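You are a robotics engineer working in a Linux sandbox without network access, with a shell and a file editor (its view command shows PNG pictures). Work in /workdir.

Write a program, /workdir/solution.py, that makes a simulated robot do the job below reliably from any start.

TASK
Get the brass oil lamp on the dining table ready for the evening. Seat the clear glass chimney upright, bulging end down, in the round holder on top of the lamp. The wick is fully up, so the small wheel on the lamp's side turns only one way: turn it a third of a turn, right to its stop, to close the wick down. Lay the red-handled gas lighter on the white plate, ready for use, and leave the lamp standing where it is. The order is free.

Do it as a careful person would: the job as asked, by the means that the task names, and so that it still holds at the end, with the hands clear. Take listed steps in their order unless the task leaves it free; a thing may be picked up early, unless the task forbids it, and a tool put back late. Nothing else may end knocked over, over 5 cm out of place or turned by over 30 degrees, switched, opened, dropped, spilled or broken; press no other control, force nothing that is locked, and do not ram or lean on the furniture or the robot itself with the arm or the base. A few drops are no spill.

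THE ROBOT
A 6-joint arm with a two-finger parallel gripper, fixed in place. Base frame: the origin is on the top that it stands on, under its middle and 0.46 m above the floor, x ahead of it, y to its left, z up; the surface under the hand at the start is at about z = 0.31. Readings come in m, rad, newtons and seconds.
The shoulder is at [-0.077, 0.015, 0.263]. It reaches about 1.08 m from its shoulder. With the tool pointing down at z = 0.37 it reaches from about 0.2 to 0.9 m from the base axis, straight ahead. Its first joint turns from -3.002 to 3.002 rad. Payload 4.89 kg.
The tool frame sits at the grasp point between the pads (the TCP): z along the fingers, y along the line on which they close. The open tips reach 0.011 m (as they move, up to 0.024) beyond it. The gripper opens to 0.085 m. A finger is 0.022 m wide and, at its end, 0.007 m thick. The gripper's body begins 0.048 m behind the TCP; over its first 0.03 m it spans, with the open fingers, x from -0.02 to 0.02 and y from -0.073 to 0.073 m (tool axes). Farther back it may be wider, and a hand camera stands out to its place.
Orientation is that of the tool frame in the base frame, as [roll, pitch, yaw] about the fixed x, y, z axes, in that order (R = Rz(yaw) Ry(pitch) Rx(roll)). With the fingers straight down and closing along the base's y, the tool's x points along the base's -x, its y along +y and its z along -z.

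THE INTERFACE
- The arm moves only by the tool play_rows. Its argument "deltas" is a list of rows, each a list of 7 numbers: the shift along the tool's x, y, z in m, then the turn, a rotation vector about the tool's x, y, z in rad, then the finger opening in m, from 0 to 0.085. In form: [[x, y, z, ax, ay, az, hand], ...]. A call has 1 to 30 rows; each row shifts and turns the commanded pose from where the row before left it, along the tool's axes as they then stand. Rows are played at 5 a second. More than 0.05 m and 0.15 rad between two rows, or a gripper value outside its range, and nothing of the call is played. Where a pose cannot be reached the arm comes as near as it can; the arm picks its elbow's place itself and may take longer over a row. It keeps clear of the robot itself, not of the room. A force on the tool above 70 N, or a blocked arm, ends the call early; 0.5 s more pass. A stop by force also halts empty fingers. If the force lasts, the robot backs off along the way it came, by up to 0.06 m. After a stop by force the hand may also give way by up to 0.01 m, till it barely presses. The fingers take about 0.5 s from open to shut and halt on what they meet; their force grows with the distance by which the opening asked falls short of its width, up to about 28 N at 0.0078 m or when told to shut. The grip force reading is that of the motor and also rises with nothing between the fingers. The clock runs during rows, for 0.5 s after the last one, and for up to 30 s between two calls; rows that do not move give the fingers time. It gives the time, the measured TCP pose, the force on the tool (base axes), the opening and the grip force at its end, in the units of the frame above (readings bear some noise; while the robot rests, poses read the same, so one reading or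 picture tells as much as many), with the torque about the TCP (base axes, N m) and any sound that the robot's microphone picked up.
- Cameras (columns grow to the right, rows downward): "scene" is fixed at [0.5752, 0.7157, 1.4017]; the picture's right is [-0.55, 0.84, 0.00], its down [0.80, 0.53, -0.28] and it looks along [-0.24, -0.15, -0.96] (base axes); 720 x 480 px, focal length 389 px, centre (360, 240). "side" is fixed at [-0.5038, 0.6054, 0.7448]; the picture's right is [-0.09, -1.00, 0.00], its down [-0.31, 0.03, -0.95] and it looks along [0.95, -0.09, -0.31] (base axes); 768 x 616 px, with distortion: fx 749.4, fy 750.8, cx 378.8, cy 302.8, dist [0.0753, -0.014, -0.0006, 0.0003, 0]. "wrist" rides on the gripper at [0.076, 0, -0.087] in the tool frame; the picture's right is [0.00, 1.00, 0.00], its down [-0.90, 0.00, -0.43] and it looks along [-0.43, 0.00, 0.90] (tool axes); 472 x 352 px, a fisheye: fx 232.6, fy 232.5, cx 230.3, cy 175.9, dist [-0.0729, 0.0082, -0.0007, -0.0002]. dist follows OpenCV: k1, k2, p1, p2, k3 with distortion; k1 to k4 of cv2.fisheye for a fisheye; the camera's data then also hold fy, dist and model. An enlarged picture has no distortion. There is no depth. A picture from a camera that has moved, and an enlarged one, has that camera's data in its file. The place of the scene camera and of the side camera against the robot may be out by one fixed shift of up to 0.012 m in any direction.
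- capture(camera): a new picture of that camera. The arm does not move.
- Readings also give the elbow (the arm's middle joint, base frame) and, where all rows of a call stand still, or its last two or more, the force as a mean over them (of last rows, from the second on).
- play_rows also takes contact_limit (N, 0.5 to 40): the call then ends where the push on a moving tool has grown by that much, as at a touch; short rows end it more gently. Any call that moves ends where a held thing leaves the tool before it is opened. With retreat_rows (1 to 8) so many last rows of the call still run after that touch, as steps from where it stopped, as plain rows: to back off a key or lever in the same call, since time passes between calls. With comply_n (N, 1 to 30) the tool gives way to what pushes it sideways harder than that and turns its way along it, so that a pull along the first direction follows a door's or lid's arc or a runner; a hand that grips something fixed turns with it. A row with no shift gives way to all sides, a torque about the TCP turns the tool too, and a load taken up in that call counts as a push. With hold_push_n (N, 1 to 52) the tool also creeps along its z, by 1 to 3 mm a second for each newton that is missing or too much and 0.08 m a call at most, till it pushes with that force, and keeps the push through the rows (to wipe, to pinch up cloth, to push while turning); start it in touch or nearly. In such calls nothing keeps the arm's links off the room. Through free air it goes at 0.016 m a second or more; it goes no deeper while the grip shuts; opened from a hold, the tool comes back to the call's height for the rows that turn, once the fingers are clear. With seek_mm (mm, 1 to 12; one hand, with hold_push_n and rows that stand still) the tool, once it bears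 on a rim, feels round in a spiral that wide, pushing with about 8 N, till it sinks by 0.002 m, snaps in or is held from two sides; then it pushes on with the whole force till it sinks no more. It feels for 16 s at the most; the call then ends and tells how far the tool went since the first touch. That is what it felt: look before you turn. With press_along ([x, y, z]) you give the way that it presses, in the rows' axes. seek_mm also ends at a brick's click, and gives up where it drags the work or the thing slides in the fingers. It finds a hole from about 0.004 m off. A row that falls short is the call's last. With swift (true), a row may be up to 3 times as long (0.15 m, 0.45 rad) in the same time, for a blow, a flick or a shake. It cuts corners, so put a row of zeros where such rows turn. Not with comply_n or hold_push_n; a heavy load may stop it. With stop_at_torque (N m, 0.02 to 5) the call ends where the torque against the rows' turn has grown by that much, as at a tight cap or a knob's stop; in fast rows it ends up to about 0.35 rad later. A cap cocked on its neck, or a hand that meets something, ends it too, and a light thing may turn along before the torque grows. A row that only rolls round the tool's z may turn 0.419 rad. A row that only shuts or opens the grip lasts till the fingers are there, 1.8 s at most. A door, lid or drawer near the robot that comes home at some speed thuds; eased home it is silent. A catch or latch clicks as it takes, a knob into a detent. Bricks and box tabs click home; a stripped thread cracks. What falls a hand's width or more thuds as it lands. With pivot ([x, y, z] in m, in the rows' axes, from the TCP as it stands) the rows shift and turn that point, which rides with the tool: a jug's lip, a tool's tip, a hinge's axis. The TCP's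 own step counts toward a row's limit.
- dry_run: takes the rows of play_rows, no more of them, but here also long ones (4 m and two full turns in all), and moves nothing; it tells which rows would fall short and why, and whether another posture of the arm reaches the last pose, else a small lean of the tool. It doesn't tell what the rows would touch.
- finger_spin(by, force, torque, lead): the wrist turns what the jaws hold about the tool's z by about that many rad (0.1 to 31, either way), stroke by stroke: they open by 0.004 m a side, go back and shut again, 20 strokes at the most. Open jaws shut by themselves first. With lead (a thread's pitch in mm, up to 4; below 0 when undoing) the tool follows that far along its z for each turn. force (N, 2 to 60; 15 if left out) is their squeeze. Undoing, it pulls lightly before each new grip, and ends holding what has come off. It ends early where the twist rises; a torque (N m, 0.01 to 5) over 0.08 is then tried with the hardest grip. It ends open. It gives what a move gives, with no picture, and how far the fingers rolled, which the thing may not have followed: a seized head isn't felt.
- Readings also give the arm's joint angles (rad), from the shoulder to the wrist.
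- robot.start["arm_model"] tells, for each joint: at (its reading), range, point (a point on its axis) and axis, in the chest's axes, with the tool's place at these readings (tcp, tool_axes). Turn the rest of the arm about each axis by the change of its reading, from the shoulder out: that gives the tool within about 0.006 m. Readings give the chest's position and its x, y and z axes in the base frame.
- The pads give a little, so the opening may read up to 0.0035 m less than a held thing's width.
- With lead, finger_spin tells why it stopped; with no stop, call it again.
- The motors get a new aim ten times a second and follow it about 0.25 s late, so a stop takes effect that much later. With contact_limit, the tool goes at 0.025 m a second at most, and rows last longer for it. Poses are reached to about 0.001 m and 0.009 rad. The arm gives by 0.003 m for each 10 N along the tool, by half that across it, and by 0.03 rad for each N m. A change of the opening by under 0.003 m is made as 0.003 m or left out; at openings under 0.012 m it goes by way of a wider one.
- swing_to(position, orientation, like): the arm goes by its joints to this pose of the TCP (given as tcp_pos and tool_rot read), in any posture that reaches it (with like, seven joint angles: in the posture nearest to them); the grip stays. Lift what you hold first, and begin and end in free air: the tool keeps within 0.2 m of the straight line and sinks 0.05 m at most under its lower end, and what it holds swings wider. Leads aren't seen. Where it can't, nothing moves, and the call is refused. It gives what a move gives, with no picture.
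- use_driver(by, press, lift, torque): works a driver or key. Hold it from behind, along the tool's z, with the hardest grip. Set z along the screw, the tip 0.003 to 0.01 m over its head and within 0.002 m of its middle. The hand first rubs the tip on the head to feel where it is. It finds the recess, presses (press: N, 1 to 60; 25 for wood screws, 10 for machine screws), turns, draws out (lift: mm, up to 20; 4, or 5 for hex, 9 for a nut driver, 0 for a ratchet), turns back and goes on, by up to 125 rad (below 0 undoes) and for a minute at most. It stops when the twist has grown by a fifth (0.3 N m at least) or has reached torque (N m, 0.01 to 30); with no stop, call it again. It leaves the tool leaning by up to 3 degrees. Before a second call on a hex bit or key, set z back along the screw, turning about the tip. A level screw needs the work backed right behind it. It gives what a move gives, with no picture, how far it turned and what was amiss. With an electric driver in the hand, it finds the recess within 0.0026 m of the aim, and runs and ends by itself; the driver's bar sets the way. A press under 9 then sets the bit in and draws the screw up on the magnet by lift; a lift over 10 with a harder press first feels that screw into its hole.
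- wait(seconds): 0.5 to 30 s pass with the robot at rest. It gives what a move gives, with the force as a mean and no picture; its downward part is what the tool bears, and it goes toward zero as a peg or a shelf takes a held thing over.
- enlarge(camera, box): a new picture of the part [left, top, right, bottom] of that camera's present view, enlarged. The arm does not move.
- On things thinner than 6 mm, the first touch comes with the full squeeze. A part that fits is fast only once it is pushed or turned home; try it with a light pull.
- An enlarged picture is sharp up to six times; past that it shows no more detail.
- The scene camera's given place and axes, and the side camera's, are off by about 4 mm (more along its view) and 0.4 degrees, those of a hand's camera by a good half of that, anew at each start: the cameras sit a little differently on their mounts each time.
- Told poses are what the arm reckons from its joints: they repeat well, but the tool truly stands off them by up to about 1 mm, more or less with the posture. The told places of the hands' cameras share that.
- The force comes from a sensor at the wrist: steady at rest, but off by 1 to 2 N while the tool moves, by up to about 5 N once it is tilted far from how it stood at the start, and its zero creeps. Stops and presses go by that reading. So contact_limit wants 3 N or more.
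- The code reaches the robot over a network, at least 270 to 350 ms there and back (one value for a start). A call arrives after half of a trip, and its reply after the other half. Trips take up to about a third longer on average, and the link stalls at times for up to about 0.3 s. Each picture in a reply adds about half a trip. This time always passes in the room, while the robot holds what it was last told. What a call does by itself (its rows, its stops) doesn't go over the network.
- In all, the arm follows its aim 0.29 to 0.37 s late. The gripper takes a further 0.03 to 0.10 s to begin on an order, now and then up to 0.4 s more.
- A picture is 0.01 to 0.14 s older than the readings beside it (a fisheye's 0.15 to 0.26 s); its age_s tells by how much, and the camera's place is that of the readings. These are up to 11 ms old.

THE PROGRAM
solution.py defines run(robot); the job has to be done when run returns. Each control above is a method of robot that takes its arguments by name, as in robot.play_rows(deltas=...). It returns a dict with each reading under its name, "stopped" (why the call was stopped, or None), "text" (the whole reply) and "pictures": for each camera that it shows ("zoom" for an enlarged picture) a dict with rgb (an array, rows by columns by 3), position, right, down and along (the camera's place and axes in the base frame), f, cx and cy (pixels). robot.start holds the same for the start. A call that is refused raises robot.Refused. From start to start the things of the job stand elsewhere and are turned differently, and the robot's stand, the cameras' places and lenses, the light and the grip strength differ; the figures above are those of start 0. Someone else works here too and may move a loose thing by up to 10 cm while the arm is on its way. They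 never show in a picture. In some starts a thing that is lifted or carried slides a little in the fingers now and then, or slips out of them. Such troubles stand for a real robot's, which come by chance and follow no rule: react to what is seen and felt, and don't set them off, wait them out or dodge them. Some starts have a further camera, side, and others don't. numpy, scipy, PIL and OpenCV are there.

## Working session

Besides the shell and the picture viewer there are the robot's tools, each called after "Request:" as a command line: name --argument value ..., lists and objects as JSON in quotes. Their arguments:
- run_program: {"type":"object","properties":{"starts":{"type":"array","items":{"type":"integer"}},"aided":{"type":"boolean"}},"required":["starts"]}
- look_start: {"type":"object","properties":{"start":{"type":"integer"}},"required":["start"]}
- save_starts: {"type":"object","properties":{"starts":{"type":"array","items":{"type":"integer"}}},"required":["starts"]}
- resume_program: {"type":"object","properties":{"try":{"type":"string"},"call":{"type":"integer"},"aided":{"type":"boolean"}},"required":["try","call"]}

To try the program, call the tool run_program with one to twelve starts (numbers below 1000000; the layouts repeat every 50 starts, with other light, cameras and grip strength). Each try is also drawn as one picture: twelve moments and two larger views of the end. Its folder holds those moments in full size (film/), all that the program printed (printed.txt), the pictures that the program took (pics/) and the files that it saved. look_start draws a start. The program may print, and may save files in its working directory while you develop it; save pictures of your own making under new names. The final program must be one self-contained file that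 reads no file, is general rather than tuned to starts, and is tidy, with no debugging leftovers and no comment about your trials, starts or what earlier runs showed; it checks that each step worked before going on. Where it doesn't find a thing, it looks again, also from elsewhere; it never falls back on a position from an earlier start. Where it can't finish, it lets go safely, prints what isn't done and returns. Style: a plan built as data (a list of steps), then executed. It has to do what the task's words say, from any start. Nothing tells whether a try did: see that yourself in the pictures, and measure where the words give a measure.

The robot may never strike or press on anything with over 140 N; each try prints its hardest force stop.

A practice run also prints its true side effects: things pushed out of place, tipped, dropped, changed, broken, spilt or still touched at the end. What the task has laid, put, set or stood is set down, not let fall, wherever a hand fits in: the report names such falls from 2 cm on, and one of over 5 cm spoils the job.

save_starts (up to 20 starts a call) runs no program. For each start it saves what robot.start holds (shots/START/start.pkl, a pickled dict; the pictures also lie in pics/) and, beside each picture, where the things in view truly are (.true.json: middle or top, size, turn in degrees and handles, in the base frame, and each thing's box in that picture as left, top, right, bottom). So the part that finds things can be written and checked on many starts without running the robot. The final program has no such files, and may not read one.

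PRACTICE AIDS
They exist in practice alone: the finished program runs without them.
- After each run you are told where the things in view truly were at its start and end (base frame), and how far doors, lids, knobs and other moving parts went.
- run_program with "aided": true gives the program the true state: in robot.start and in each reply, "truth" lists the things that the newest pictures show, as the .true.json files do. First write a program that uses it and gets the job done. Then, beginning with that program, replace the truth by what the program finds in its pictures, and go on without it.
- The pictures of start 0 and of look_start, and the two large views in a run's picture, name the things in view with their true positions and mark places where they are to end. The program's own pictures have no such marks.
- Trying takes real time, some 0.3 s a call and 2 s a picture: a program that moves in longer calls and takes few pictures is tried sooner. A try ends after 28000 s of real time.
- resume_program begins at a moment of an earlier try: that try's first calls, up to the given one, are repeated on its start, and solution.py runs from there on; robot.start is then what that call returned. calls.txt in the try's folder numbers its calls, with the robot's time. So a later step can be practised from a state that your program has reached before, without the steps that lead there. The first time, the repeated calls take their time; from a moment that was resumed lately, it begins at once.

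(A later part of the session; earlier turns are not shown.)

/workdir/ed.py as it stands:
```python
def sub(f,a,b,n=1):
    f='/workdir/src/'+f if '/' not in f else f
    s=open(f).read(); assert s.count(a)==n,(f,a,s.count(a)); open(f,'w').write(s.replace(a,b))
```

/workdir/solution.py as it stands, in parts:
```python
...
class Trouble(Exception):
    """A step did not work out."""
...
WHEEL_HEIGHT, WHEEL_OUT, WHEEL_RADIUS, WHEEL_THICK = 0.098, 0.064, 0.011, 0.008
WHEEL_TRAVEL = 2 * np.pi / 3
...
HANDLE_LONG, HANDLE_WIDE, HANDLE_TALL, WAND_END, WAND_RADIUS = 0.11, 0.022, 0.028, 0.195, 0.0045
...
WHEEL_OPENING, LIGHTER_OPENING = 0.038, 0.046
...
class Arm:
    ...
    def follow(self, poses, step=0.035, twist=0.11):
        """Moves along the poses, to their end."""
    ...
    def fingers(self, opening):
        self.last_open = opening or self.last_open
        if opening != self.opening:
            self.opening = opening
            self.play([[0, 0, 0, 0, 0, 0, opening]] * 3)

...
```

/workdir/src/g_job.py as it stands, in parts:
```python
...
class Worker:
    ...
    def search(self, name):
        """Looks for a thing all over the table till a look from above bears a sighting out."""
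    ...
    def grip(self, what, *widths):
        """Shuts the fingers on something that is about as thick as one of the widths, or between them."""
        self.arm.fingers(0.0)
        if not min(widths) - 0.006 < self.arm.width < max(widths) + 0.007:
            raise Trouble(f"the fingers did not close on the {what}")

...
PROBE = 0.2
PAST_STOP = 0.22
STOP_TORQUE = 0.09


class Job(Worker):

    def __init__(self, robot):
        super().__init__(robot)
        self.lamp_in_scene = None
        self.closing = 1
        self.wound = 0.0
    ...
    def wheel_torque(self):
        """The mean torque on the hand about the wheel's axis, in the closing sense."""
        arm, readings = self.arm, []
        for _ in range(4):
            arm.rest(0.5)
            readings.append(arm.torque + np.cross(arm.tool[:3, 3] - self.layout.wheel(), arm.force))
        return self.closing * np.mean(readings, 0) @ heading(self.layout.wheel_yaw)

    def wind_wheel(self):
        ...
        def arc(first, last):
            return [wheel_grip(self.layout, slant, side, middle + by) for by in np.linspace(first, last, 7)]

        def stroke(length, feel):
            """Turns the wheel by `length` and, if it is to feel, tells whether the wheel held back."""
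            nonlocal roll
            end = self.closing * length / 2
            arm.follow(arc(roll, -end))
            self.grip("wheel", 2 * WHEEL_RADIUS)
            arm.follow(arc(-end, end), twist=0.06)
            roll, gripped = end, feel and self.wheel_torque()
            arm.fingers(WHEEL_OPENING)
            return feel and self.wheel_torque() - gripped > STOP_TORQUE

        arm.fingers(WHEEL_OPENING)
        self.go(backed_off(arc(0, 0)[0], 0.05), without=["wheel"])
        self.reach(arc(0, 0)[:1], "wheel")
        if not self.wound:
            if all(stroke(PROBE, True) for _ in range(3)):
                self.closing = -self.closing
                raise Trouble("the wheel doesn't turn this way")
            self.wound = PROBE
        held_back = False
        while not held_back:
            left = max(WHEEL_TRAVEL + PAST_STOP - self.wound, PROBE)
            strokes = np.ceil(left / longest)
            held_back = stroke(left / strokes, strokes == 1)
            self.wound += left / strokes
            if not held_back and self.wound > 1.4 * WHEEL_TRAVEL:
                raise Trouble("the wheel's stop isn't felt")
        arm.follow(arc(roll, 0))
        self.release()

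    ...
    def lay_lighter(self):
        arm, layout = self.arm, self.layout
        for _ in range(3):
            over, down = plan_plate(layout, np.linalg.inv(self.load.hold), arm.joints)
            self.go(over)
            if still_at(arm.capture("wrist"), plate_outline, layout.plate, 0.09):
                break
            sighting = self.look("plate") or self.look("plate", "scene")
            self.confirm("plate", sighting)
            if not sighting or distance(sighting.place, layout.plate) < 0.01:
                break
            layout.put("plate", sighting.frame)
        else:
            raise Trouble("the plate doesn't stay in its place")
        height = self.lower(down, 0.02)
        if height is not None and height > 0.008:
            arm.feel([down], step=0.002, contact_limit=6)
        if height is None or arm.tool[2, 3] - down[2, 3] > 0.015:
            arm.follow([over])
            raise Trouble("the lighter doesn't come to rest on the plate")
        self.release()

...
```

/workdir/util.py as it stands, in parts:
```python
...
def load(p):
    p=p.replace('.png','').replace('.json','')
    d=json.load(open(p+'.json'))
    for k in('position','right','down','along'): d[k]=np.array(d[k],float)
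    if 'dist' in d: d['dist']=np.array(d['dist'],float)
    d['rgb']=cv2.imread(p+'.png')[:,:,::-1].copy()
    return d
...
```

```bash
cd /workdir/runs/025_start23010 && ls pics | grep wrist.png | tr '\n' ' '; python - <<'E'
import glob,json,cv2,numpy as np
sel=[]
for f in sorted(glob.glob('pics/*_wrist.json')):
    d=json.load(open(f)); print(f[5:8],np.round(d['position'],3).tolist(),end='; ')
E
```

```text
000_wrist.png 007_wrist.png 013_wrist.png 017_wrist.png 075_wrist.png 077_wrist.png 082_wrist.png 090_wrist.png 105_wrist.png 107_wrist.png 112_wrist.png 124_wrist.png 127_wrist.png 129_wrist.png 134_wrist.png 140_wrist.png 147_wrist.png 148_wrist.png 151_wrist.png 157_wrist.png 177_wrist.png 178_wrist.png 000 [-0.027, 0.385, 0.692]; 007 [0.489, 0.655, 0.619]; 013 [0.437, 0.569, 0.591]; 017 [0.486, 0.657, 0.619]; 075 [0.058, 0.566, 0.639]; 077 [0.337, 0.587, 0.63]; 082 [0.396, 0.52, 0.492]; 090 [0.172, 0.502, 0.481]; 105 [0.058, 0.564, 0.639]; 107 [0.376, 0.471, 0.63]; 112 [0.417, 0.39, 0.494]; 124 [0.06, 0.573, 0.64]; 127 [0.174, 0.536, 0.63]; 129 [0.245, 0.517, 0.63]; 134 [0.301, 0.443, 0.493]; 140 [0.159, 0.485, 0.482]; 147 [0.059, 0.565, 0.639]; 148 [0.059, 0.565, 0.639]; 151 [0.485, 0.659, 0.619]; 157 [0.493, 0.469, 0.634]; 177 [0.061, 0.573, 0.638]; 178 [0.061, 0.573, 0.638]; 
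```

```bash
cd /workdir/runs/025_start23010 && python - <<'E'
import cv2,numpy as np
cv2.imwrite('/tmp/a.png',np.hstack([cv2.imread(f'pics/{k}_wrist.png') for k in ('082','090','140')]))
E
```

```text
(no output)
```

View /tmp/a.png

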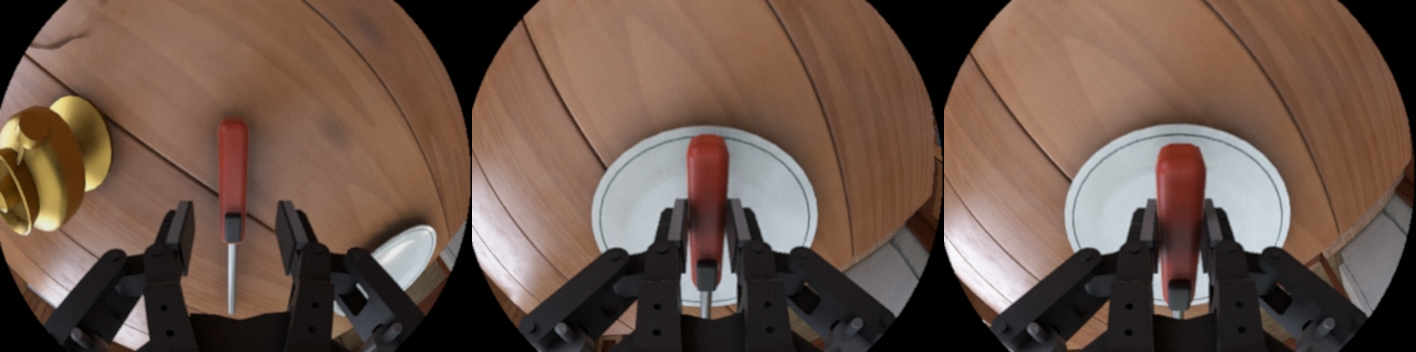

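```bash
cd /workdir && python - <<'E'
from ed import sub
sub('g_job.py','if height is None or arm.tool[2, 3] - down[2, 3] > 0.015:','if height is None or arm.tool[2, 3] - down[2, 3] > HANDLE_TALL:')
E
cat src/[a-g]_*.py > solution.py; diff solution.py final_candidate_1.txt; python -c "import ast;ast.parse(open('solution.py').read())"
```

```text
1440c1440
<         if height is None or arm.tool[2, 3] - down[2, 3] > HANDLE_TALL:
---
>         if height is None or arm.tool[2, 3] - down[2, 3] > 0.015:
```

Request:
run_program --starts '[32030,33031,34032,35034,36036,37038,38040,39041,40042,41043,42045,43046]'

```text
start 32030: the program ran to its end; ended at 212 s after 103 calls; force stops 0; side effects: none; picture: runs/026_start32030/film.png
truly, at the start (base frame, m): lamp chimney middle [0.818, 0.647, 0.4], turned 54.0 degrees; oil lamp gallery top [0.589, 0.537, 0.404], turned -146.0 degrees; wick wheel middle [0.538, 0.502, 0.408], turned to 120.0 degrees (shut 0.0, open 120.0); gas lighter middle [0.462, 0.689, 0.324], turned 161.0 degrees; side plate middle [0.229, 0.441, 0.322], turned 119.0 degrees
truly, at the end (base frame, m): lamp chimney middle [0.59, 0.538, 0.495], turned 56.0 degrees; oil lamp gallery top [0.59, 0.537, 0.404], turned -147.0 degrees; wick wheel middle [0.538, 0.503, 0.408], turned to 0.0 degrees (shut 0.0, open 120.0); gas lighter middle [0.207, 0.447, 0.342], turned 160.0 degrees; side plate middle [0.229, 0.441, 0.322], turned 119.0 degrees; lighter trigger middle [0.244, 0.434, 0.363], slid to -0.0 (shut 0.0, open 0.006)
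truly, parts that move: wick wheel turns from 0 (shut) to 120 (open) degrees: 120 at the start, -0 to 120 on the way, 0 at the end; lighter trigger slides from 0 (shut) to 6 (open) mm: -0 at the start, -0 to -0 on the way, -0 at the end
The lamp is ready.

start 33031: the program ran to its end; ended at 643 s after 365 calls; force stops 0; side effects: none; picture: runs/026_start33031/film.png
truly, at the start (base frame, m): lamp chimney middle [0.666, 0.722, 0.4], turned -134.0 degrees; oil lamp gallery top [0.298, 0.679, 0.404], turned -86.0 degrees; wick wheel middle [0.303, 0.617, 0.408], turned to 120.0 degrees (shut 0.0, open 120.0); gas lighter middle [0.258, 0.768, 0.324], turned 0.0 degrees; side plate middle [0.046, 0.468, 0.322], turned 17.0 degrees
truly, at the end (base frame, m): lamp chimney middle [0.301, 0.678, 0.495], turned -121.0 degrees; oil lamp gallery top [0.3, 0.677, 0.404], turned -87.0 degrees; wick wheel middle [0.304, 0.615, 0.408], turned to 0.0 degrees (shut 0.0, open 120.0); gas lighter middle [0.071, 0.467, 0.342], turned 0.0 degrees; side plate middle [0.046, 0.468, 0.322], turned 17.0 degrees; lighter trigger middle [0.031, 0.467, 0.363], slid to -0.0 (shut 0.0, open 0.006); oil lamp middle [0.3, 0.677, 0.363], turned -87.0 degrees
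truly, parts that move: wick wheel turns from 0 (shut) to 120 (open) degrees: 120 at the start, -0 to 120 on the way, 0 at the end; lighter trigger slides from 0 (shut) to 6 (open) mm: -0 at the start, -0 to -0 on the way, -0 at the end
Trouble in 'turn the wick wheel to its stop': the wheel's stop isn't felt
Trouble in 'turn the wick wheel to its stop': the wheel's stop isn't felt
Trouble in 'turn the wick wheel to its stop': the wheel's stop isn't felt
Trouble in 'turn the wick wheel to its stop': the wheel's stop isn't felt
Trouble in 'turn the wick wheel to its stop': the wheel's stop isn't felt
Trouble in 'seat the chimney in the holder': the arm was stopped: stopped in row 8: the held thing left the tool; the commanded pose is now the measured one
Trouble in 'turn the wick wheel to its stop': the wheel's stop isn't felt
Trouble in 'turn the wick wheel to its stop': the wheel's stop isn't felt
Trouble in 'turn the wick wheel to its stop': the wheel's stop isn't felt
Trouble in 'turn the wick wheel to its stop': the wheel's stop isn't felt
Trouble in 'turn the wick wheel to its stop': the wheel's stop isn't felt
Not done: turn the wick wheel to its stop

start 34032: the program ran to its end; ended at 219 s after 105 calls; force stops 0; side effects: none; picture: runs/026_start34032/film.png
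truly, at the start (base frame, m): lamp chimney middle [0.828, 0.549, 0.4], turned -173.0 degrees; oil lamp gallery top [0.534, 0.47, 0.404], turned -24.0 degrees; wick wheel middle [0.591, 0.444, 0.408], turned to 120.0 degrees (shut 0.0, open 120.0); gas lighter middle [0.312, 0.774, 0.324], turned -8.0 degrees; side plate middle [0.163, 0.583, 0.322], turned 6.0 degrees; oil lamp middle [0.534, 0.47, 0.363], turned -24.0 degrees
truly, at the end (base frame, m): lamp chimney middle [0.535, 0.471, 0.495], turned -168.0 degrees; oil lamp gallery top [0.535, 0.471, 0.404], turned -25.0 degrees; wick wheel middle [0.591, 0.445, 0.408], turned to 0.0 degrees (shut 0.0, open 120.0); gas lighter middle [0.187, 0.578, 0.342], turned -10.0 degrees; side plate middle [0.163, 0.583, 0.322], turned 6.0 degrees; lighter trigger middle [0.148, 0.585, 0.363], slid to -0.0 (shut 0.0, open 0.006)
truly, parts that move: wick wheel turns from 0 (shut) to 120 (open) degrees: 120 at the start, -0 to 120 on the way, 0 at the end; lighter trigger slides from 0 (shut) to 6 (open) mm: -0 at the start, -0 to -0 on the way, -0 at the end
The lamp is ready.

start 35034: the program ran to its end; ended at 227 s after 109 calls; force stops 0; side effects: none; picture: runs/026_start35034/film.png
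truly, at the start (base frame, m): lamp chimney middle [0.626, 0.418, 0.4], turned -112.0 degrees; oil lamp gallery top [0.486, 0.435, 0.404], turned -124.0 degrees; wick wheel middle [0.451, 0.384, 0.408], turned to 120.0 degrees (shut 0.0, open 120.0); gas lighter middle [0.425, 0.82, 0.324], turned 0.0 degrees; side plate middle [0.238, 0.584, 0.322], turned 170.0 degrees
truly, at the end (base frame, m): lamp chimney middle [0.488, 0.436, 0.495], turned -107.0 degrees; oil lamp gallery top [0.487, 0.435, 0.404], turned -126.0 degrees; wick wheel middle [0.451, 0.384, 0.408], turned to 0.0 degrees (shut 0.0, open 120.0); gas lighter middle [0.247, 0.56, 0.342], turned -70.0 degrees; side plate middle [0.238, 0.584, 0.322], turned 170.0 degrees; lighter trigger middle [0.233, 0.598, 0.363], slid to -0.0 (shut 0.0, open 0.006); oil lamp middle [0.487, 0.435, 0.363], turned -126.0 degrees
truly, parts that move: wick wheel turns from 0 (shut) to 120 (open) degrees: 120 at the start, -0 to 120 on the way, 0 at the end; lighter trigger slides from 0 (shut) to 6 (open) mm: -0 at the start, -0 to -0 on the way, -0 at the end
The lamp is ready.

start 36036: the program ran to its end; ended at 484 s after 287 calls; force stops 0; side effects: none; picture: runs/026_start36036/film.png
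truly, at the start (base frame, m): lamp chimney middle [0.671, 0.742, 0.4], turned 122.0 degrees; oil lamp gallery top [0.256, 0.518, 0.404], turned -157.0 degrees; wick wheel middle [0.199, 0.494, 0.408], turned to 120.0 degrees (shut 0.0, open 120.0); gas lighter middle [0.315, 0.707, 0.324], turned 46.0 degrees; side plate middle [0.022, 0.532, 0.322], turned -63.0 degrees
truly, at the end (base frame, m): lamp chimney middle [0.252, 0.512, 0.495], turned 166.0 degrees; oil lamp gallery top [0.254, 0.512, 0.404], turned -157.0 degrees; wick wheel middle [0.197, 0.487, 0.408], turned to -0.0 degrees (shut 0.0, open 120.0); gas lighter middle [0.035, 0.554, 0.342], turned 60.0 degrees; side plate middle [0.022, 0.532, 0.322], turned -63.0 degrees; oil lamp middle [0.254, 0.512, 0.363], turned -157.0 degrees; lighter trigger middle [0.015, 0.519, 0.363], slid to -0.0 (shut 0.0, open 0.006)
truly, parts that move: wick wheel turns from 0 (shut) to 120 (open) degrees: 120 at the start, -0 to 120 on the way, -0 at the end; lighter trigger slides from 0 (shut) to 6 (open) mm: -0 at the start, -0 to -0 on the way, -0 at the end
Trouble in 'turn the wick wheel to its stop': the wheel's stop isn't felt
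Trouble in 'turn the wick wheel to its stop': the wheel's stop isn't felt
Trouble in 'turn the wick wheel to its stop': the wheel's stop isn't felt
Trouble in 'turn the wick wheel to its stop': the wheel's stop isn't felt
Trouble in 'turn the wick wheel to its stop': the wheel's stop isn't felt
Trouble in 'turn the wick wheel to its stop': the wheel's stop isn't felt
The lamp is ready.

start 37038: the program ran to its end; ended at 201 s after 101 calls; force stops 0; side effects: none; picture: runs/026_start37038/film.png
truly, at the start (base frame, m): lamp chimney middle [0.744, 0.649, 0.4], turned 48.0 degrees; oil lamp gallery top [0.482, 0.582, 0.404], turned -126.0 degrees; wick wheel middle [0.445, 0.532, 0.408], turned to 120.0 degrees (shut 0.0, open 120.0); gas lighter middle [0.229, 0.728, 0.324], turned -158.0 degrees; side plate middle [0.162, 0.445, 0.322], turned -139.0 degrees
truly, at the end (base frame, m): lamp chimney middle [0.484, 0.583, 0.495], turned 59.0 degrees; oil lamp gallery top [0.483, 0.583, 0.404], turned -126.0 degrees; wick wheel middle [0.447, 0.532, 0.408], turned to 0.0 degrees (shut 0.0, open 120.0); gas lighter middle [0.139, 0.435, 0.342], turned -160.0 degrees; side plate middle [0.162, 0.445, 0.322], turned -139.0 degrees; lighter trigger middle [0.177, 0.449, 0.363], slid to -0.0 (shut 0.0, open 0.006); oil lamp middle [0.483, 0.583, 0.363], turned -126.0 degrees
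truly, parts that move: wick wheel turns from 0 (shut) to 120 (open) degrees: 120 at the start, -0 to 120 on the way, 0 at the end; lighter trigger slides from 0 (shut) to 6 (open) mm: -0 at the start, -0 to -0 on the way, -0 at the end
The lamp is ready.

start 38040: the program ran to its end; ended at 208 s after 100 calls; force stops 0; side effects: none; picture: runs/026_start38040/film.png
truly, at the start (base frame, m): lamp chimney middle [0.512, 0.471, 0.4], turned 20.0 degrees; oil lamp gallery top [0.301, 0.446, 0.404], turned -154.0 degrees; wick wheel middle [0.245, 0.419, 0.408], turned to 120.0 degrees (shut 0.0, open 120.0); gas lighter middle [0.427, 0.725, 0.324], turned 25.0 degrees; side plate middle [0.078, 0.534, 0.322], turned 146.0 degrees; oil lamp middle [0.301, 0.446, 0.363], turned -154.0 degrees
truly, at the end (base frame, m): lamp chimney middle [0.301, 0.444, 0.495], turned 76.0 degrees; oil lamp gallery top [0.301, 0.443, 0.404], turned -157.0 degrees; wick wheel middle [0.244, 0.418, 0.408], turned to 0.0 degrees (shut 0.0, open 120.0); gas lighter middle [0.097, 0.549, 0.342], turned 40.0 degrees; side plate middle [0.078, 0.534, 0.322], turned 146.0 degrees; lighter trigger middle [0.067, 0.524, 0.363], slid to -0.0 (shut 0.0, open 0.006); oil lamp middle [0.301, 0.443, 0.363], turned -157.0 degrees
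truly, parts that move: wick wheel turns from 0 (shut) to 120 (open) degrees: 120 at the start, -0 to 120 on the way, 0 at the end; lighter trigger slides from 0 (shut) to 6 (open) mm: -0 at the start, -0 to -0 on the way, -0 at the end
The lamp is ready.

start 39041: the program ran to its end; ended at 243 s after 127 calls; force stops 0; side effects: none; picture: runs/026_start39041/film.png
truly, at the start (base frame, m): lamp chimney middle [0.531, 0.738, 0.4], turned 118.0 degrees; oil lamp gallery top [0.436, 0.563, 0.404], turned -87.0 degrees; wick wheel middle [0.439, 0.501, 0.408], turned to 120.0 degrees (shut 0.0, open 120.0); gas lighter middle [0.194, 0.688, 0.324], turned 147.0 degrees; side plate middle [0.109, 0.455, 0.322], turned 89.0 degrees; lighter trigger middle [0.229, 0.665, 0.343], slid to -0.0 (shut 0.0, open 0.006)
truly, at the end (base frame, m): lamp chimney middle [0.438, 0.566, 0.495], turned 111.0 degrees; oil lamp gallery top [0.438, 0.565, 0.404], turned -89.0 degrees; wick wheel middle [0.439, 0.503, 0.408], turned to 0.0 degrees (shut 0.0, open 120.0); gas lighter middle [0.087, 0.462, 0.342], turned 160.0 degrees; side plate middle [0.109, 0.455, 0.322], turned 89.0 degrees; lighter trigger middle [0.124, 0.448, 0.363], slid to -0.0 (shut 0.0, open 0.006); oil lamp middle [0.438, 0.565, 0.363], turned -89.0 degrees
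truly, parts that move: wick wheel turns from 0 (shut) to 120 (open) degrees: 120 at the start, -0 to 120 on the way, 0 at the end; lighter trigger slides from 0 (shut) to 6 (open) mm: -0 at the start, -0 to -0 on the way, -0 at the end
The lamp is ready.

start 40042: the program ran to its end; ended at 191 s after 100 calls; force stops 0; side effects: none; picture: runs/026_start40042/film.png
truly, at the start (base frame, m): lamp chimney middle [0.758, 0.685, 0.4], turned -48.0 degrees; oil lamp gallery top [0.407, 0.532, 0.404], turned -104.0 degrees; wick wheel middle [0.392, 0.471, 0.408], turned to 120.0 degrees (shut 0.0, open 120.0); gas lighter middle [0.498, 0.634, 0.324], turned -93.0 degrees; side plate middle [0.177, 0.496, 0.322], turned -87.0 degrees; oil lamp middle [0.407, 0.532, 0.363], turned -104.0 degrees
truly, at the end (base frame, m): lamp chimney middle [0.408, 0.531, 0.495], turned -41.0 degrees; oil lamp gallery top [0.407, 0.531, 0.404], turned -104.0 degrees; wick wheel middle [0.392, 0.471, 0.408], turned to 0.0 degrees (shut 0.0, open 120.0); gas lighter middle [0.18, 0.47, 0.342], turned -80.0 degrees; side plate middle [0.177, 0.496, 0.322], turned -87.0 degrees; lighter trigger middle [0.174, 0.509, 0.363], slid to -0.0 (shut 0.0, open 0.006); oil lamp middle [0.407, 0.531, 0.363], turned -104.0 degrees
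truly, parts that move: wick wheel turns from 0 (shut) to 120 (open) degrees: 120 at the start, -0 to 120 on the way, 0 at the end; lighter trigger slides from 0 (shut) to 6 (open) mm: -0 at the start, -0 to -0 on the way, -0 at the end
The lamp is ready.

start 41043: the program ran to its end; ended at 204 s after 103 calls; force stops 0; side effects: none; picture: runs/026_start41043/film.png
truly, at the start (base frame, m): lamp chimney middle [0.816, 0.506, 0.4], turned -113.0 degrees; oil lamp gallery top [0.366, 0.459, 0.404], turned -130.0 degrees; wick wheel middle [0.326, 0.411, 0.408], turned to 120.0 degrees (shut 0.0, open 120.0); gas lighter middle [0.299, 0.692, 0.324], turned -142.0 degrees; side plate middle [0.035, 0.54, 0.322], turned -20.0 degrees; oil lamp middle [0.366, 0.459, 0.363], turned -130.0 degrees
truly, at the end (base frame, m): lamp chimney middle [0.367, 0.458, 0.495], turned -66.0 degrees; oil lamp gallery top [0.366, 0.458, 0.404], turned -130.0 degrees; wick wheel middle [0.326, 0.411, 0.408], turned to 0.0 degrees (shut 0.0, open 120.0); gas lighter middle [0.021, 0.518, 0.341], turned -120.0 degrees; side plate middle [0.035, 0.54, 0.322], turned -20.0 degrees; lighter trigger middle [0.041, 0.552, 0.362], slid to -0.0 (shut 0.0, open 0.006); oil lamp middle [0.366, 0.458, 0.363], turned -130.0 degrees
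truly, parts that move: wick wheel turns from 0 (shut) to 120 (open) degrees: 120 at the start, -0 to 120 on the way, 0 at the end; lighter trigger slides from 0 (shut) to 6 (open) mm: -0 at the start, -0 to -0 on the way, -0 at the end
The lamp is ready.

start 42045: the program ran to its end; ended at 228 s after 109 calls; force stops 0; side effects: none; picture: runs/026_start42045/film.png
truly, at the start (base frame, m): lamp chimney middle [0.788, 0.668, 0.4], turned -117.0 degrees; oil lamp gallery top [0.557, 0.525, 0.404], turned -40.0 degrees; wick wheel middle [0.605, 0.485, 0.408], turned to 120.0 degrees (shut 0.0, open 120.0); gas lighter middle [0.425, 0.82, 0.324], turned 0.0 degrees; side plate middle [0.093, 0.551, 0.322], turned -7.0 degrees
truly, at the end (base frame, m): lamp chimney middle [0.558, 0.525, 0.495], turned -118.0 degrees; oil lamp gallery top [0.558, 0.524, 0.404], turned -40.0 degrees; wick wheel middle [0.606, 0.484, 0.408], turned to 0.0 degrees (shut 0.0, open 120.0); gas lighter middle [0.102, 0.527, 0.341], turned -70.0 degrees; side plate middle [0.093, 0.551, 0.322], turned -7.0 degrees; lighter trigger middle [0.089, 0.564, 0.363], slid to -0.0 (shut 0.0, open 0.006)
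truly, parts that move: wick wheel turns from 0 (shut) to 120 (open) degrees: 120 at the start, -0 to 120 on the way, 0 at the end; lighter trigger slides from 0 (shut) to 6 (open) mm: -0 at the start, -0 to -0 on the way, -0 at the end
The lamp is ready.

start 43046: the program ran to its end; ended at 203 s after 105 calls; force stops 0; side effects: none; picture: runs/026_start43046/film.png
truly, at the start (base frame, m): lamp chimney middle [0.708, 0.421, 0.4], turned 63.0 degrees; oil lamp gallery top [0.578, 0.511, 0.404], turned -148.0 degrees; wick wheel middle [0.526, 0.477, 0.408], turned to 120.0 degrees (shut 0.0, open 120.0); gas lighter middle [0.326, 0.74, 0.324], turned -1.0 degrees; side plate middle [0.242, 0.425, 0.322], turned -3.0 degrees
truly, at the end (base frame, m): lamp chimney middle [0.576, 0.511, 0.495], turned 75.0 degrees; oil lamp gallery top [0.576, 0.511, 0.404], turned -147.0 degrees; wick wheel middle [0.524, 0.478, 0.408], turned to 0.0 degrees (shut 0.0, open 120.0); gas lighter middle [0.267, 0.419, 0.342], turned -10.0 degrees; side plate middle [0.242, 0.425, 0.322], turned -3.0 degrees; lighter trigger middle [0.228, 0.426, 0.363], slid to -0.0 (shut 0.0, open 0.006); oil lamp middle [0.576, 0.511, 0.363], turned -147.0 degrees
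truly, parts that move: wick wheel turns from 0 (shut) to 120 (open) degrees: 120 at the start, -0 to 120 on the way, 0 at the end; lighter trigger slides from 0 (shut) to 6 (open) mm: -0 at the start, -0 to -0 on the way, -0 at the end
The lamp is ready.
```

```bash
cd /workdir && cp solution.py final_candidate_2.txt && cat > wheelonly.py <<'E'


PLAN = PLAN[:3]
ATTEMPTS, ROUNDS = 3, 1
E
cat src/[a-g]_*.py wheelonly.py dbg.py > solution.py; grep -h torque runs/017_*/log.txt | awk '{print $4, $6, $8}' | paste - - | awk '{printf "%.3f(w%s,t%s) ", $4-$1, $2, $3} END {print ""}'
```

```text
-0.009(w0,t108.2) 0.054(w92,t-0.0) 0.115(w133,t-0.0) 0.129(w0,t108.5) -0.027(w0,t95.2) 0.182(w92,t-0.0) -0.006(w0,t108.7) 0.172(w92,t-0.0) -0.006(w0,t107.8) 0.117(w92,t-0.0) 0.012(w0,t108.2) 0.200(w92,t-0.0) 0.006(w0,t108.3) 0.353(w92,t-0.0) 0.083(w0,t108.3) 0.313(w92,t-0.0) 0.000(w0,t108.3) 0.252(w92,t-0.0) 0.052(w0,t108.4) 0.254(w92,t-0.0) -0.001(w0,t108.3) 0.271(w92,t-0.0) -0.031(w0,t108.8) 0.207(w92,t-0.0) 0.009(w0,t108.6) 0.207(w92,t-0.0) 
```

Request:
run_program --starts '[33031,36036,39041]' --aided true

```text
start 33031: the program ran to its end; ended at 103 s after 54 calls; force stops 0; side effects: none; picture: runs/027_start33031/film.png
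truly, at the start (base frame, m): lamp chimney middle [0.666, 0.722, 0.4], turned -134.0 degrees; oil lamp gallery top [0.298, 0.679, 0.404], turned -86.0 degrees; wick wheel middle [0.303, 0.617, 0.408], turned to 120.0 degrees (shut 0.0, open 120.0); gas lighter middle [0.258, 0.768, 0.324], turned 0.0 degrees; side plate middle [0.046, 0.468, 0.322], turned 17.0 degrees
truly, at the end (base frame, m): lamp chimney middle [0.666, 0.722, 0.4], turned -134.0 degrees; oil lamp gallery top [0.299, 0.679, 0.404], turned -86.0 degrees; wick wheel middle [0.303, 0.617, 0.408], turned to -0.0 degrees (shut 0.0, open 120.0); gas lighter middle [0.258, 0.768, 0.324], turned 0.0 degrees; side plate middle [0.046, 0.468, 0.322], turned 17.0 degrees; oil lamp middle [0.299, 0.679, 0.363], turned -86.0 degrees
truly, parts that move: wick wheel turns from 0 (shut) to 120 (open) degrees: 120 at the start, -0 to 120 on the way, -0 at the end; lighter trigger slides from 0 (shut) to 6 (open) mm: -0 at the start, -0 to -0 on the way, -0 at the end
The lamp is ready.

start 36036: the program ran to its end; ended at 135 s after 79 calls; force stops 0; side effects: none; picture: runs/027_start36036/film.png
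truly, at the start (base frame, m): lamp chimney middle [0.671, 0.742, 0.4], turned 122.0 degrees; oil lamp gallery top [0.256, 0.518, 0.404], turned -157.0 degrees; wick wheel middle [0.199, 0.494, 0.408], turned to 120.0 degrees (shut 0.0, open 120.0); gas lighter middle [0.315, 0.707, 0.324], turned 46.0 degrees; side plate middle [0.022, 0.532, 0.322], turned -63.0 degrees
truly, at the end (base frame, m): lamp chimney middle [0.671, 0.742, 0.4], turned 122.0 degrees; oil lamp gallery top [0.256, 0.517, 0.404], turned -158.0 degrees; wick wheel middle [0.198, 0.493, 0.408], turned to -0.0 degrees (shut 0.0, open 120.0); gas lighter middle [0.315, 0.707, 0.324], turned 46.0 degrees; side plate middle [0.022, 0.532, 0.322], turned -63.0 degrees; oil lamp middle [0.256, 0.517, 0.363], turned -158.0 degrees; lighter trigger middle [0.286, 0.677, 0.343], slid to -0.0 (shut 0.0, open 0.006)
truly, parts that move: wick wheel turns from 0 (shut) to 120 (open) degrees: 120 at the start, -0 to 120 on the way, -0 at the end; lighter trigger slides from 0 (shut) to 6 (open) mm: -0 at the start, -0 to -0 on the way, -0 at the end
The lamp is ready.

start 39041: the program ran to its end; ended at 107 s after 54 calls; force stops 0; side effects: none; picture: runs/027_start39041/film.png
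truly, at the start (base frame, m): lamp chimney middle [0.531, 0.738, 0.4], turned 118.0 degrees; oil lamp gallery top [0.436, 0.563, 0.404], turned -87.0 degrees; wick wheel middle [0.439, 0.501, 0.408], turned to 120.0 degrees (shut 0.0, open 120.0); gas lighter middle [0.194, 0.688, 0.324], turned 147.0 degrees; side plate middle [0.109, 0.455, 0.322], turned 89.0 degrees; lighter trigger middle [0.229, 0.665, 0.343], slid to -0.0 (shut 0.0, open 0.006)
truly, at the end (base frame, m): lamp chimney middle [0.531, 0.738, 0.4], turned 118.0 degrees; oil lamp gallery top [0.437, 0.563, 0.404], turned -88.0 degrees; wick wheel middle [0.439, 0.501, 0.408], turned to -0.0 degrees (shut 0.0, open 120.0); gas lighter middle [0.194, 0.688, 0.324], turned 147.0 degrees; side plate middle [0.109, 0.455, 0.322], turned 89.0 degrees; oil lamp middle [0.437, 0.563, 0.363], turned -88.0 degrees
truly, parts that move: wick wheel turns from 0 (shut) to 120 (open) degrees: 120 at the start, -0 to 120 on the way, -0 at the end; lighter trigger slides from 0 (shut) to 6 (open) mm: -0 at the start, -0 to -0 on the way, -0 at the end
The lamp is ready.
```

```bash
cd /workdir && for s in 33031 36036 39041; do echo == $s; grep -E "plan_wheel|torque|grip" runs/027_start$s/log.txt | cut -c1-80; done; python - <<'E'
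import pickle,numpy as np
np.set_printoptions(precision=3,suppress=True,linewidth=170)
R=pickle.load(open('runs/027_start36036/replies.pkl','rb'))
for i,(n,k,r) in enumerate(R[20:72]):
    if n=='wait' or n=='play_rows': print(i+21,n[:4],np.array(r.get('mean force',r['ft_force'])),np.array(r['torque']),r['grip_width'],r.get('finger_force'))
E
```

```text
== 33031
  25.4 #15 plan_wheel [ 80.  -57.3   0.   46. ]
  40.3 #20 grip wheel 0.0216
  47.7 #25 torque -0.017 wound 0 true 107.9
  54.7 #30 torque -0.008 wound 0 true 107.9
  58.7 #32 grip wheel 0.0216
  68.7 #36 grip wheel 0.0216
  78.6 #40 grip wheel 0.0216
  87.6 #45 torque -0.106 wound 92 true -0.0
  94.6 #50 torque 0.019 wound 92 true -0.0
== 36036
  22.9 #16 plan_wheel [90.  57.3  0.  46. ]
  37.4 #21 grip wheel 0.0216
  44.8 #26 torque 0.022 wound 0 true 109.0
  51.7 #31 torque 0.055 wound 0 true 109.0
  55.7 #33 grip wheel 0.0216
  65.7 #37 grip wheel 0.0216
  75.5 #41 grip wheel 0.0216
  84.5 #46 torque 0.102 wound 92 true -0.0
  91.5 #51 torque 0.190 wound 92 true -0.0
  95.5 #53 grip wheel 0.0216
 102.8 #58 torque -0.014 wound 133 true -0.0
 109.8 #63 torque 0.054 wound 133 true 0.0
 113.2 #65 grip wheel 0.0216
 120.5 #70 torque -0.039 wound 144 true -0.0
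 127.4 #75 torque 0.056 wound 144 true -0.0
== 39041
  27.8 #15 plan_wheel [ 80.  -57.3   0.   46. ]
  43.0 #20 grip wheel 0.0215
  50.5 #25 torque 0.078 wound 0 true 108.2
  57.8 #30 torque 0.099 wound 0 true 108.2
  62.2 #32 grip wheel 0.0215
  72.2 #36 grip wheel 0.0215
  82.3 #40 grip wheel 0.0215
  91.5 #45 torque 0.092 wound 92 true -0.0
  98.5 #50 torque 0.197 wound 92 true -0.0
21 play [-0.7   0.39  0.12] [0.07 0.05 0.02] 0.0216 22.0
22 play [-0.3  0.5  2.7] [-0.06 -0.02  0.  ] 0.0216 22.2
23 wait [-0.42  0.38  2.71] [ 0.01 -0.01 -0.04] 0.0216 21.4
24 wait [-0.44  0.37  2.71] [-0.04  0.01  0.01] 0.0216 21.6
25 wait [-0.44  0.34  2.74] [-0.01 -0.01 -0.02] 0.0216 21.4
26 wait [-0.46  0.34  2.74] [-0.03 -0.02  0.01] 0.0216 21.4
27 play [-0.33  0.32  0.61] [-0.01 -0.03  0.02] 0.0377 0.1
28 wait [-0.29  0.36  0.24] [-0.05 -0.01  0.01] 0.0377 0.1
29 wait [-0.33  0.33  0.26] [-0.02 -0.03  0.01] 0.0377 0.0
30 wait [-0.33  0.37  0.28] [-0.08 -0.06  0.01] 0.0377 0.1
31 wait [-0.33  0.32  0.28] [-0.02 -0.01  0.01] 0.0377 0.1
32 play [ 0.4 -1.1 -0.9] [ 0.2   0.08 -0.01] 0.0377 0.0
33 play [-0.23 -1.08 -0.35] [0.21 0.13 0.01] 0.0216 22.0
34 play [-1.2  1.3  0.6] [-0.12 -0.15 -0.03] 0.0216 21.6
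35 play [-0.94  1.03  0.52] [-0.15 -0.09  0.01] 0.0377 0.0
36 play [ 0.4 -1.7 -0.8] [ 0.29  0.08 -0.01] 0.0377 0.1
37 play [-0.24 -0.86 -0.99] [0.25 0.1  0.04] 0.0216 21.4
38 play [-0.8  1.3  1.1] [-0.13 -0.04  0.  ] 0.0216 21.6
39 play [-0.73  1.18  0.9 ] [-0.13 -0.07  0.03] 0.0388 0.1
40 play [ 0.6 -1.5 -0.9] [0.25 0.11 0.  ] 0.0384 0.0
41 play [ 0.11 -1.76 -0.79] [0.26 0.13 0.02] 0.0216 22.1
42 play [-1.7 -0.4  2.9] [-0.02 -0.05 -0.03] 0.0216 22.2
43 wait [-1.91 -0.04  3.02] [-0.07 -0.08 -0.03] 0.0216 21.8
44 wait [-1.95 -0.01  3.07] [-0.12 -0.05 -0.03] 0.0216 21.7
45 wait [-1.89  0.08  3.09] [-0.06 -0.06 -0.03] 0.0216 21.7
46 wait [-1.82  0.17  3.04] [-0.09 -0.09 -0.01] 0.0216 21.6
47 play [-1.    1.19  1.35] [-0.13 -0.05  0.02] 0.0377 0.1
48 wait [-0.9   1.37  1.12] [-0.14 -0.1   0.03] 0.0377 0.1
49 wait [-0.9   1.35  1.1 ] [-0.15 -0.09  0.04] 0.0377 0.1
50 wait [-0.91  1.36  1.07] [-0.18 -0.09  0.02] 0.0377 0.0
51 wait [-0.92  1.34  1.12] [-0.13 -0.11  0.04] 0.0377 0.0
52 play [ 0.  -0.4 -0.7] [ 0.06  0.02 -0.02] 0.0377 0.0
53 play [-0.62  0.01 -0.36] [0.04 0.07 0.01] 0.0216 22.3
54 play [-0.7 -0.1  0. ] [ 0.07 -0.01  0.03] 0.0216 21.8
55 wait [-0.75 -0.03  0.07] [ 0.05 -0.04  0.04] 0.0216 22.0
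56 wait [-0.75  0.05  0.03] [0.06 0.01 0.04] 0.0216 21.6
57 wait [-0.8   0.11  0.04] [ 0.02 -0.02 -0.01] 0.0216 21.4
58 wait [-0.78  0.19  0.1 ] [-0.02 -0.02  0.01] 0.0216 21.4
59 play [-0.47  0.21  0.03] [-0.03 -0.06 -0.01] 0.0384 0.1
60 wait [-0.43  0.22  0.07] [-0.05 -0.05 -0.01] 0.0384 0.0
61 wait [-0.38  0.24  0.06] [-0.02 -0.07  0.  ] 0.0384 0.0
62 wait [-0.4   0.2   0.05] [ 0.   -0.09  0.  ] 0.0384 0.0
63 wait [-0.4   0.22  0.05] [-0.03 -0.07  0.  ] 0.0384 0.2
64 play [ 0.5 -0.5 -0.4] [0.08 0.09 0.01] 0.0384 0.0
65 play [-0.76 -0.63 -0.05] [0.09 0.05 0.02] 0.0216 21.9
66 play [-0.4  0.2 -0.1] [ 0.06 -0.03  0.04] 0.0216 22.2
67 wait [-0.52 -0.08 -0.04] [ 0.08 -0.03  0.04] 0.0216 21.5
68 wait [-0.61 -0.1  -0.02] [0.04 0.02 0.03] 0.0216 21.6
69 wait [-0.63 -0.03 -0.02] [ 0.05 -0.02  0.01] 0.0216 21.6
70 wait [-0.65  0.01 -0.01] [ 0.04 -0.04  0.04] 0.0216 21.7
71 play [-0.51  0.13 -0.09] [-0.01 -0.05  0.  ] 0.0388 0.1
72 wait [-0.47  0.2   0.1 ] [-0.02 -0.06  0.02] 0.0388 0.0
```

```bash
cd /workdir && python - <<'E'
import glob,json,cv2,numpy as np
ims=[]
for run in ('runs/026_start37038','runs/026_start38040'):
    fs=sorted(glob.glob(run+'/pics/*_zoom.json')); row=[]
    for f in fs:
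        d=json.load(open(f))
        if 0.58<d['position'][2]<0.66 and d['along'][2]<-0.8: row.append(f)
    print(row)
    ims.append(np.hstack([cv2.resize(cv2.imread(f[:-5]+'.png'),(400,400)) for f in (row[0],row[1],row[-2],row[-1])]))
cv2.imwrite('/tmp/a.png',np.vstack(ims))
E
```

```text
['runs/026_start37038/pics/007_zoom.json', 'runs/026_start37038/pics/013_zoom.json', 'runs/026_start37038/pics/016_zoom.json', 'runs/026_start37038/pics/097_zoom.json', 'runs/026_start37038/pics/102_zoom.json']
['runs/026_start38040/pics/007_zoom.json', 'runs/026_start38040/pics/013_zoom.json', 'runs/026_start38040/pics/016_zoom.json', 'runs/026_start38040/pics/100_zoom.json', 'runs/026_start38040/pics/104_zoom.json']
```

View /tmp/a.png

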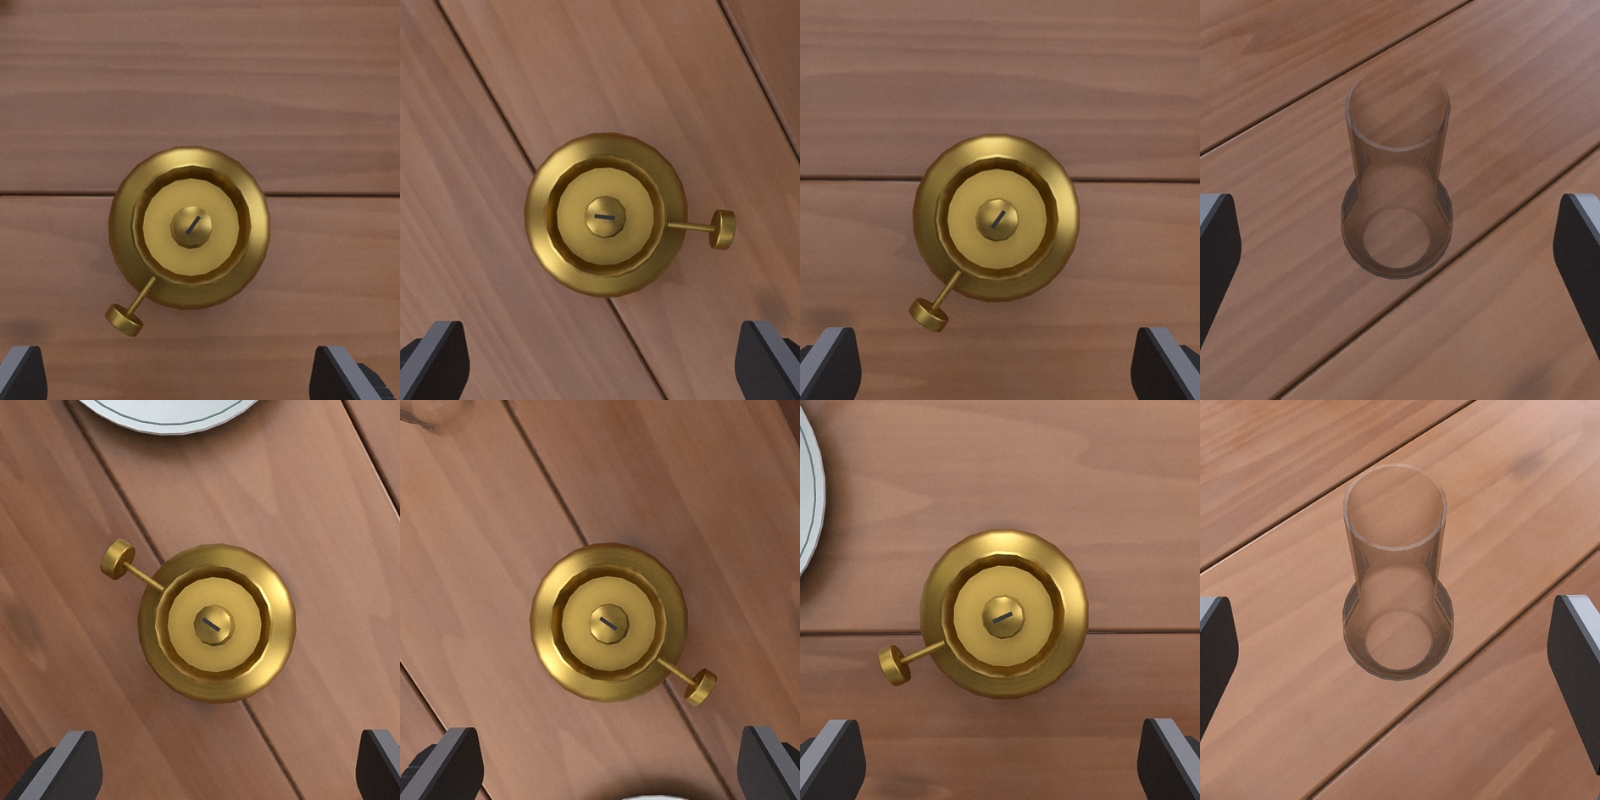

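```bash
cd /workdir && python - <<'E'
import glob,re,numpy as np
F=[];S=[]
for f in sorted(glob.glob('runs/0*/log.txt')):
    sl=None; t=[]
    for l in open(f):
        if 'plan_wheel' in l: sl=re.findall(r'-?\d+\.?\d*',l.split('plan_wheel')[1])
        m=re.search(r'torque (-?[\d.]+) wound (-?\d+) true (-?[\d.]+)',l)
        if m:
            t.append([float(x) for x in m.groups()])
            if len(t)==2:
                (S if t[0][2]<0.5 else F).append((float(sl[0]),t[1][0]-t[0][0],t[0][1])); t=[]
for n,A in (('free',np.array(F)),('stop',np.array(S))):
    print(n,len(A),'mean %.3f sd %.3f'%(A[:,1].mean(),A[:,1].std()),np.percentile(A[:,1],[0,5,25,50,75,95,100]).round(3))
    for s in sorted(set(A[:,0])): print('  slant',s,np.sort(A[A[:,0]==s,1]).round(2)[:24])
E
```

```text
free 32 mean 0.003 sd 0.040 [-0.094 -0.061 -0.009  0.002  0.013  0.066  0.129]
  slant 80.0 [-0.09 -0.06 -0.06 -0.03 -0.03 -0.03 -0.02 -0.01 -0.01 -0.01 -0.01 -0.
  0.    0.    0.    0.    0.    0.01  0.01  0.01  0.02  0.02  0.02  0.04]
  slant 90.0 [-0.01  0.01  0.03]
  slant 100.0 [0.   0.01]
stop 34 mean 0.185 sd 0.074 [0.054 0.081 0.128 0.179 0.239 0.323 0.353]
  slant 80.0 [0.11 0.12 0.12 0.13 0.13 0.13 0.14 0.16 0.16 0.17 0.17 0.18 0.18 0.19
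 0.21 0.21 0.22 0.22 0.25 0.25 0.25 0.25 0.27 0.31]
  slant 90.0 [0.05 0.07 0.09 0.1  0.12 0.26]
  slant 100.0 [0.19 0.2 ]
```

```bash
cd /workdir && python - <<'E'
from ed import sub
sub('g_job.py','''        def stroke(length, feel):
            """Turns the wheel by `length` and, if it is to feel, tells whether the wheel held back."""
            nonlocal roll
            end = self.closing * length / 2
            arm.follow(arc(roll, -end))
            self.grip("wheel", 2 * WHEEL_RADIUS)
            arm.follow(arc(-end, end), twist=0.06)
            roll, gripped = end, feel and self.wheel_torque()
            arm.fingers(WHEEL_OPENING)
            return feel and self.wheel_torque() - gripped > STOP_TORQUE
''','''        def stroke(length):
            """Takes the wheel anew and turns it by `length`."""
            nonlocal roll
            end = self.closing * length / 2
            arm.fingers(WHEEL_OPENING)
            arm.follow(arc(roll, -end))
            self.grip("wheel", 2 * WHEEL_RADIUS)
            arm.follow(arc(-end, end), twist=0.06)
            roll = end

        def resistance(length):
            """The torque with which the wheel holds back at the end of a stroke."""
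            stroke(length)
            gripped = self.wheel_torque()
            arm.fingers(WHEEL_OPENING)
            return self.wheel_torque() - gripped
''')
sub('g_job.py','if all(stroke(PROBE, True) for _ in range(3)):','if all(resistance(PROBE) > STOP_TORQUE for _ in range(3)):')
sub('g_job.py','''        held_back = False
        while not held_back:
            left = max(WHEEL_TRAVEL + PAST_STOP - self.wound, PROBE)
            strokes = np.ceil(left / longest)
            held_back = stroke(left / strokes, strokes == 1)
            self.wound += left / strokes
            if not held_back and self.wound > 1.4 * WHEEL_TRAVEL:
                raise Trouble("the wheel's stop isn't felt")
''','''        felt = []
        while not shows_stop(felt):
            if len(felt) == MOST_FEELS:
                raise Trouble("the wheel's stop isn't felt")
            left = max(WHEEL_TRAVEL + PAST_STOP - self.wound, PROBE)
            strokes = np.ceil(left / longest)
            if strokes > 1:
                stroke(left / strokes)
            else:
                felt.append(resistance(left))
            self.wound += left / strokes
''')
sub('g_job.py','''STOP_TORQUE = 0.09

''','''STOP_TORQUE = 0.09
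MOST_FEELS = 6


def shows_stop(torques):
    """Whether the last of the torques, or all of them together, stand out from the sensor's noise."""
    return bool(torques) and max(torques[-1], sum(torques) / np.sqrt(len(torques))) > STOP_TORQUE

''')
E
cat src/[a-g]_*.py > solution.py; awk 'length>120' solution.py; diff solution.py final_candidate_2.txt | grep -c '^[<>]'; sed -n '/^PROBE/,/^class Job/p' solution.py; cat src/[a-g]_*.py wheelonly.py dbg.py > solution.py
```

```text
35
PROBE = 0.2
PAST_STOP = 0.22
STOP_TORQUE = 0.09
MOST_FEELS = 6


def shows_stop(torques):
    """Whether the last of the torques, or all of them together, stand out from the sensor's noise."""
    return bool(torques) and max(torques[-1], sum(torques) / np.sqrt(len(torques))) > STOP_TORQUE


class Job(Worker):
```

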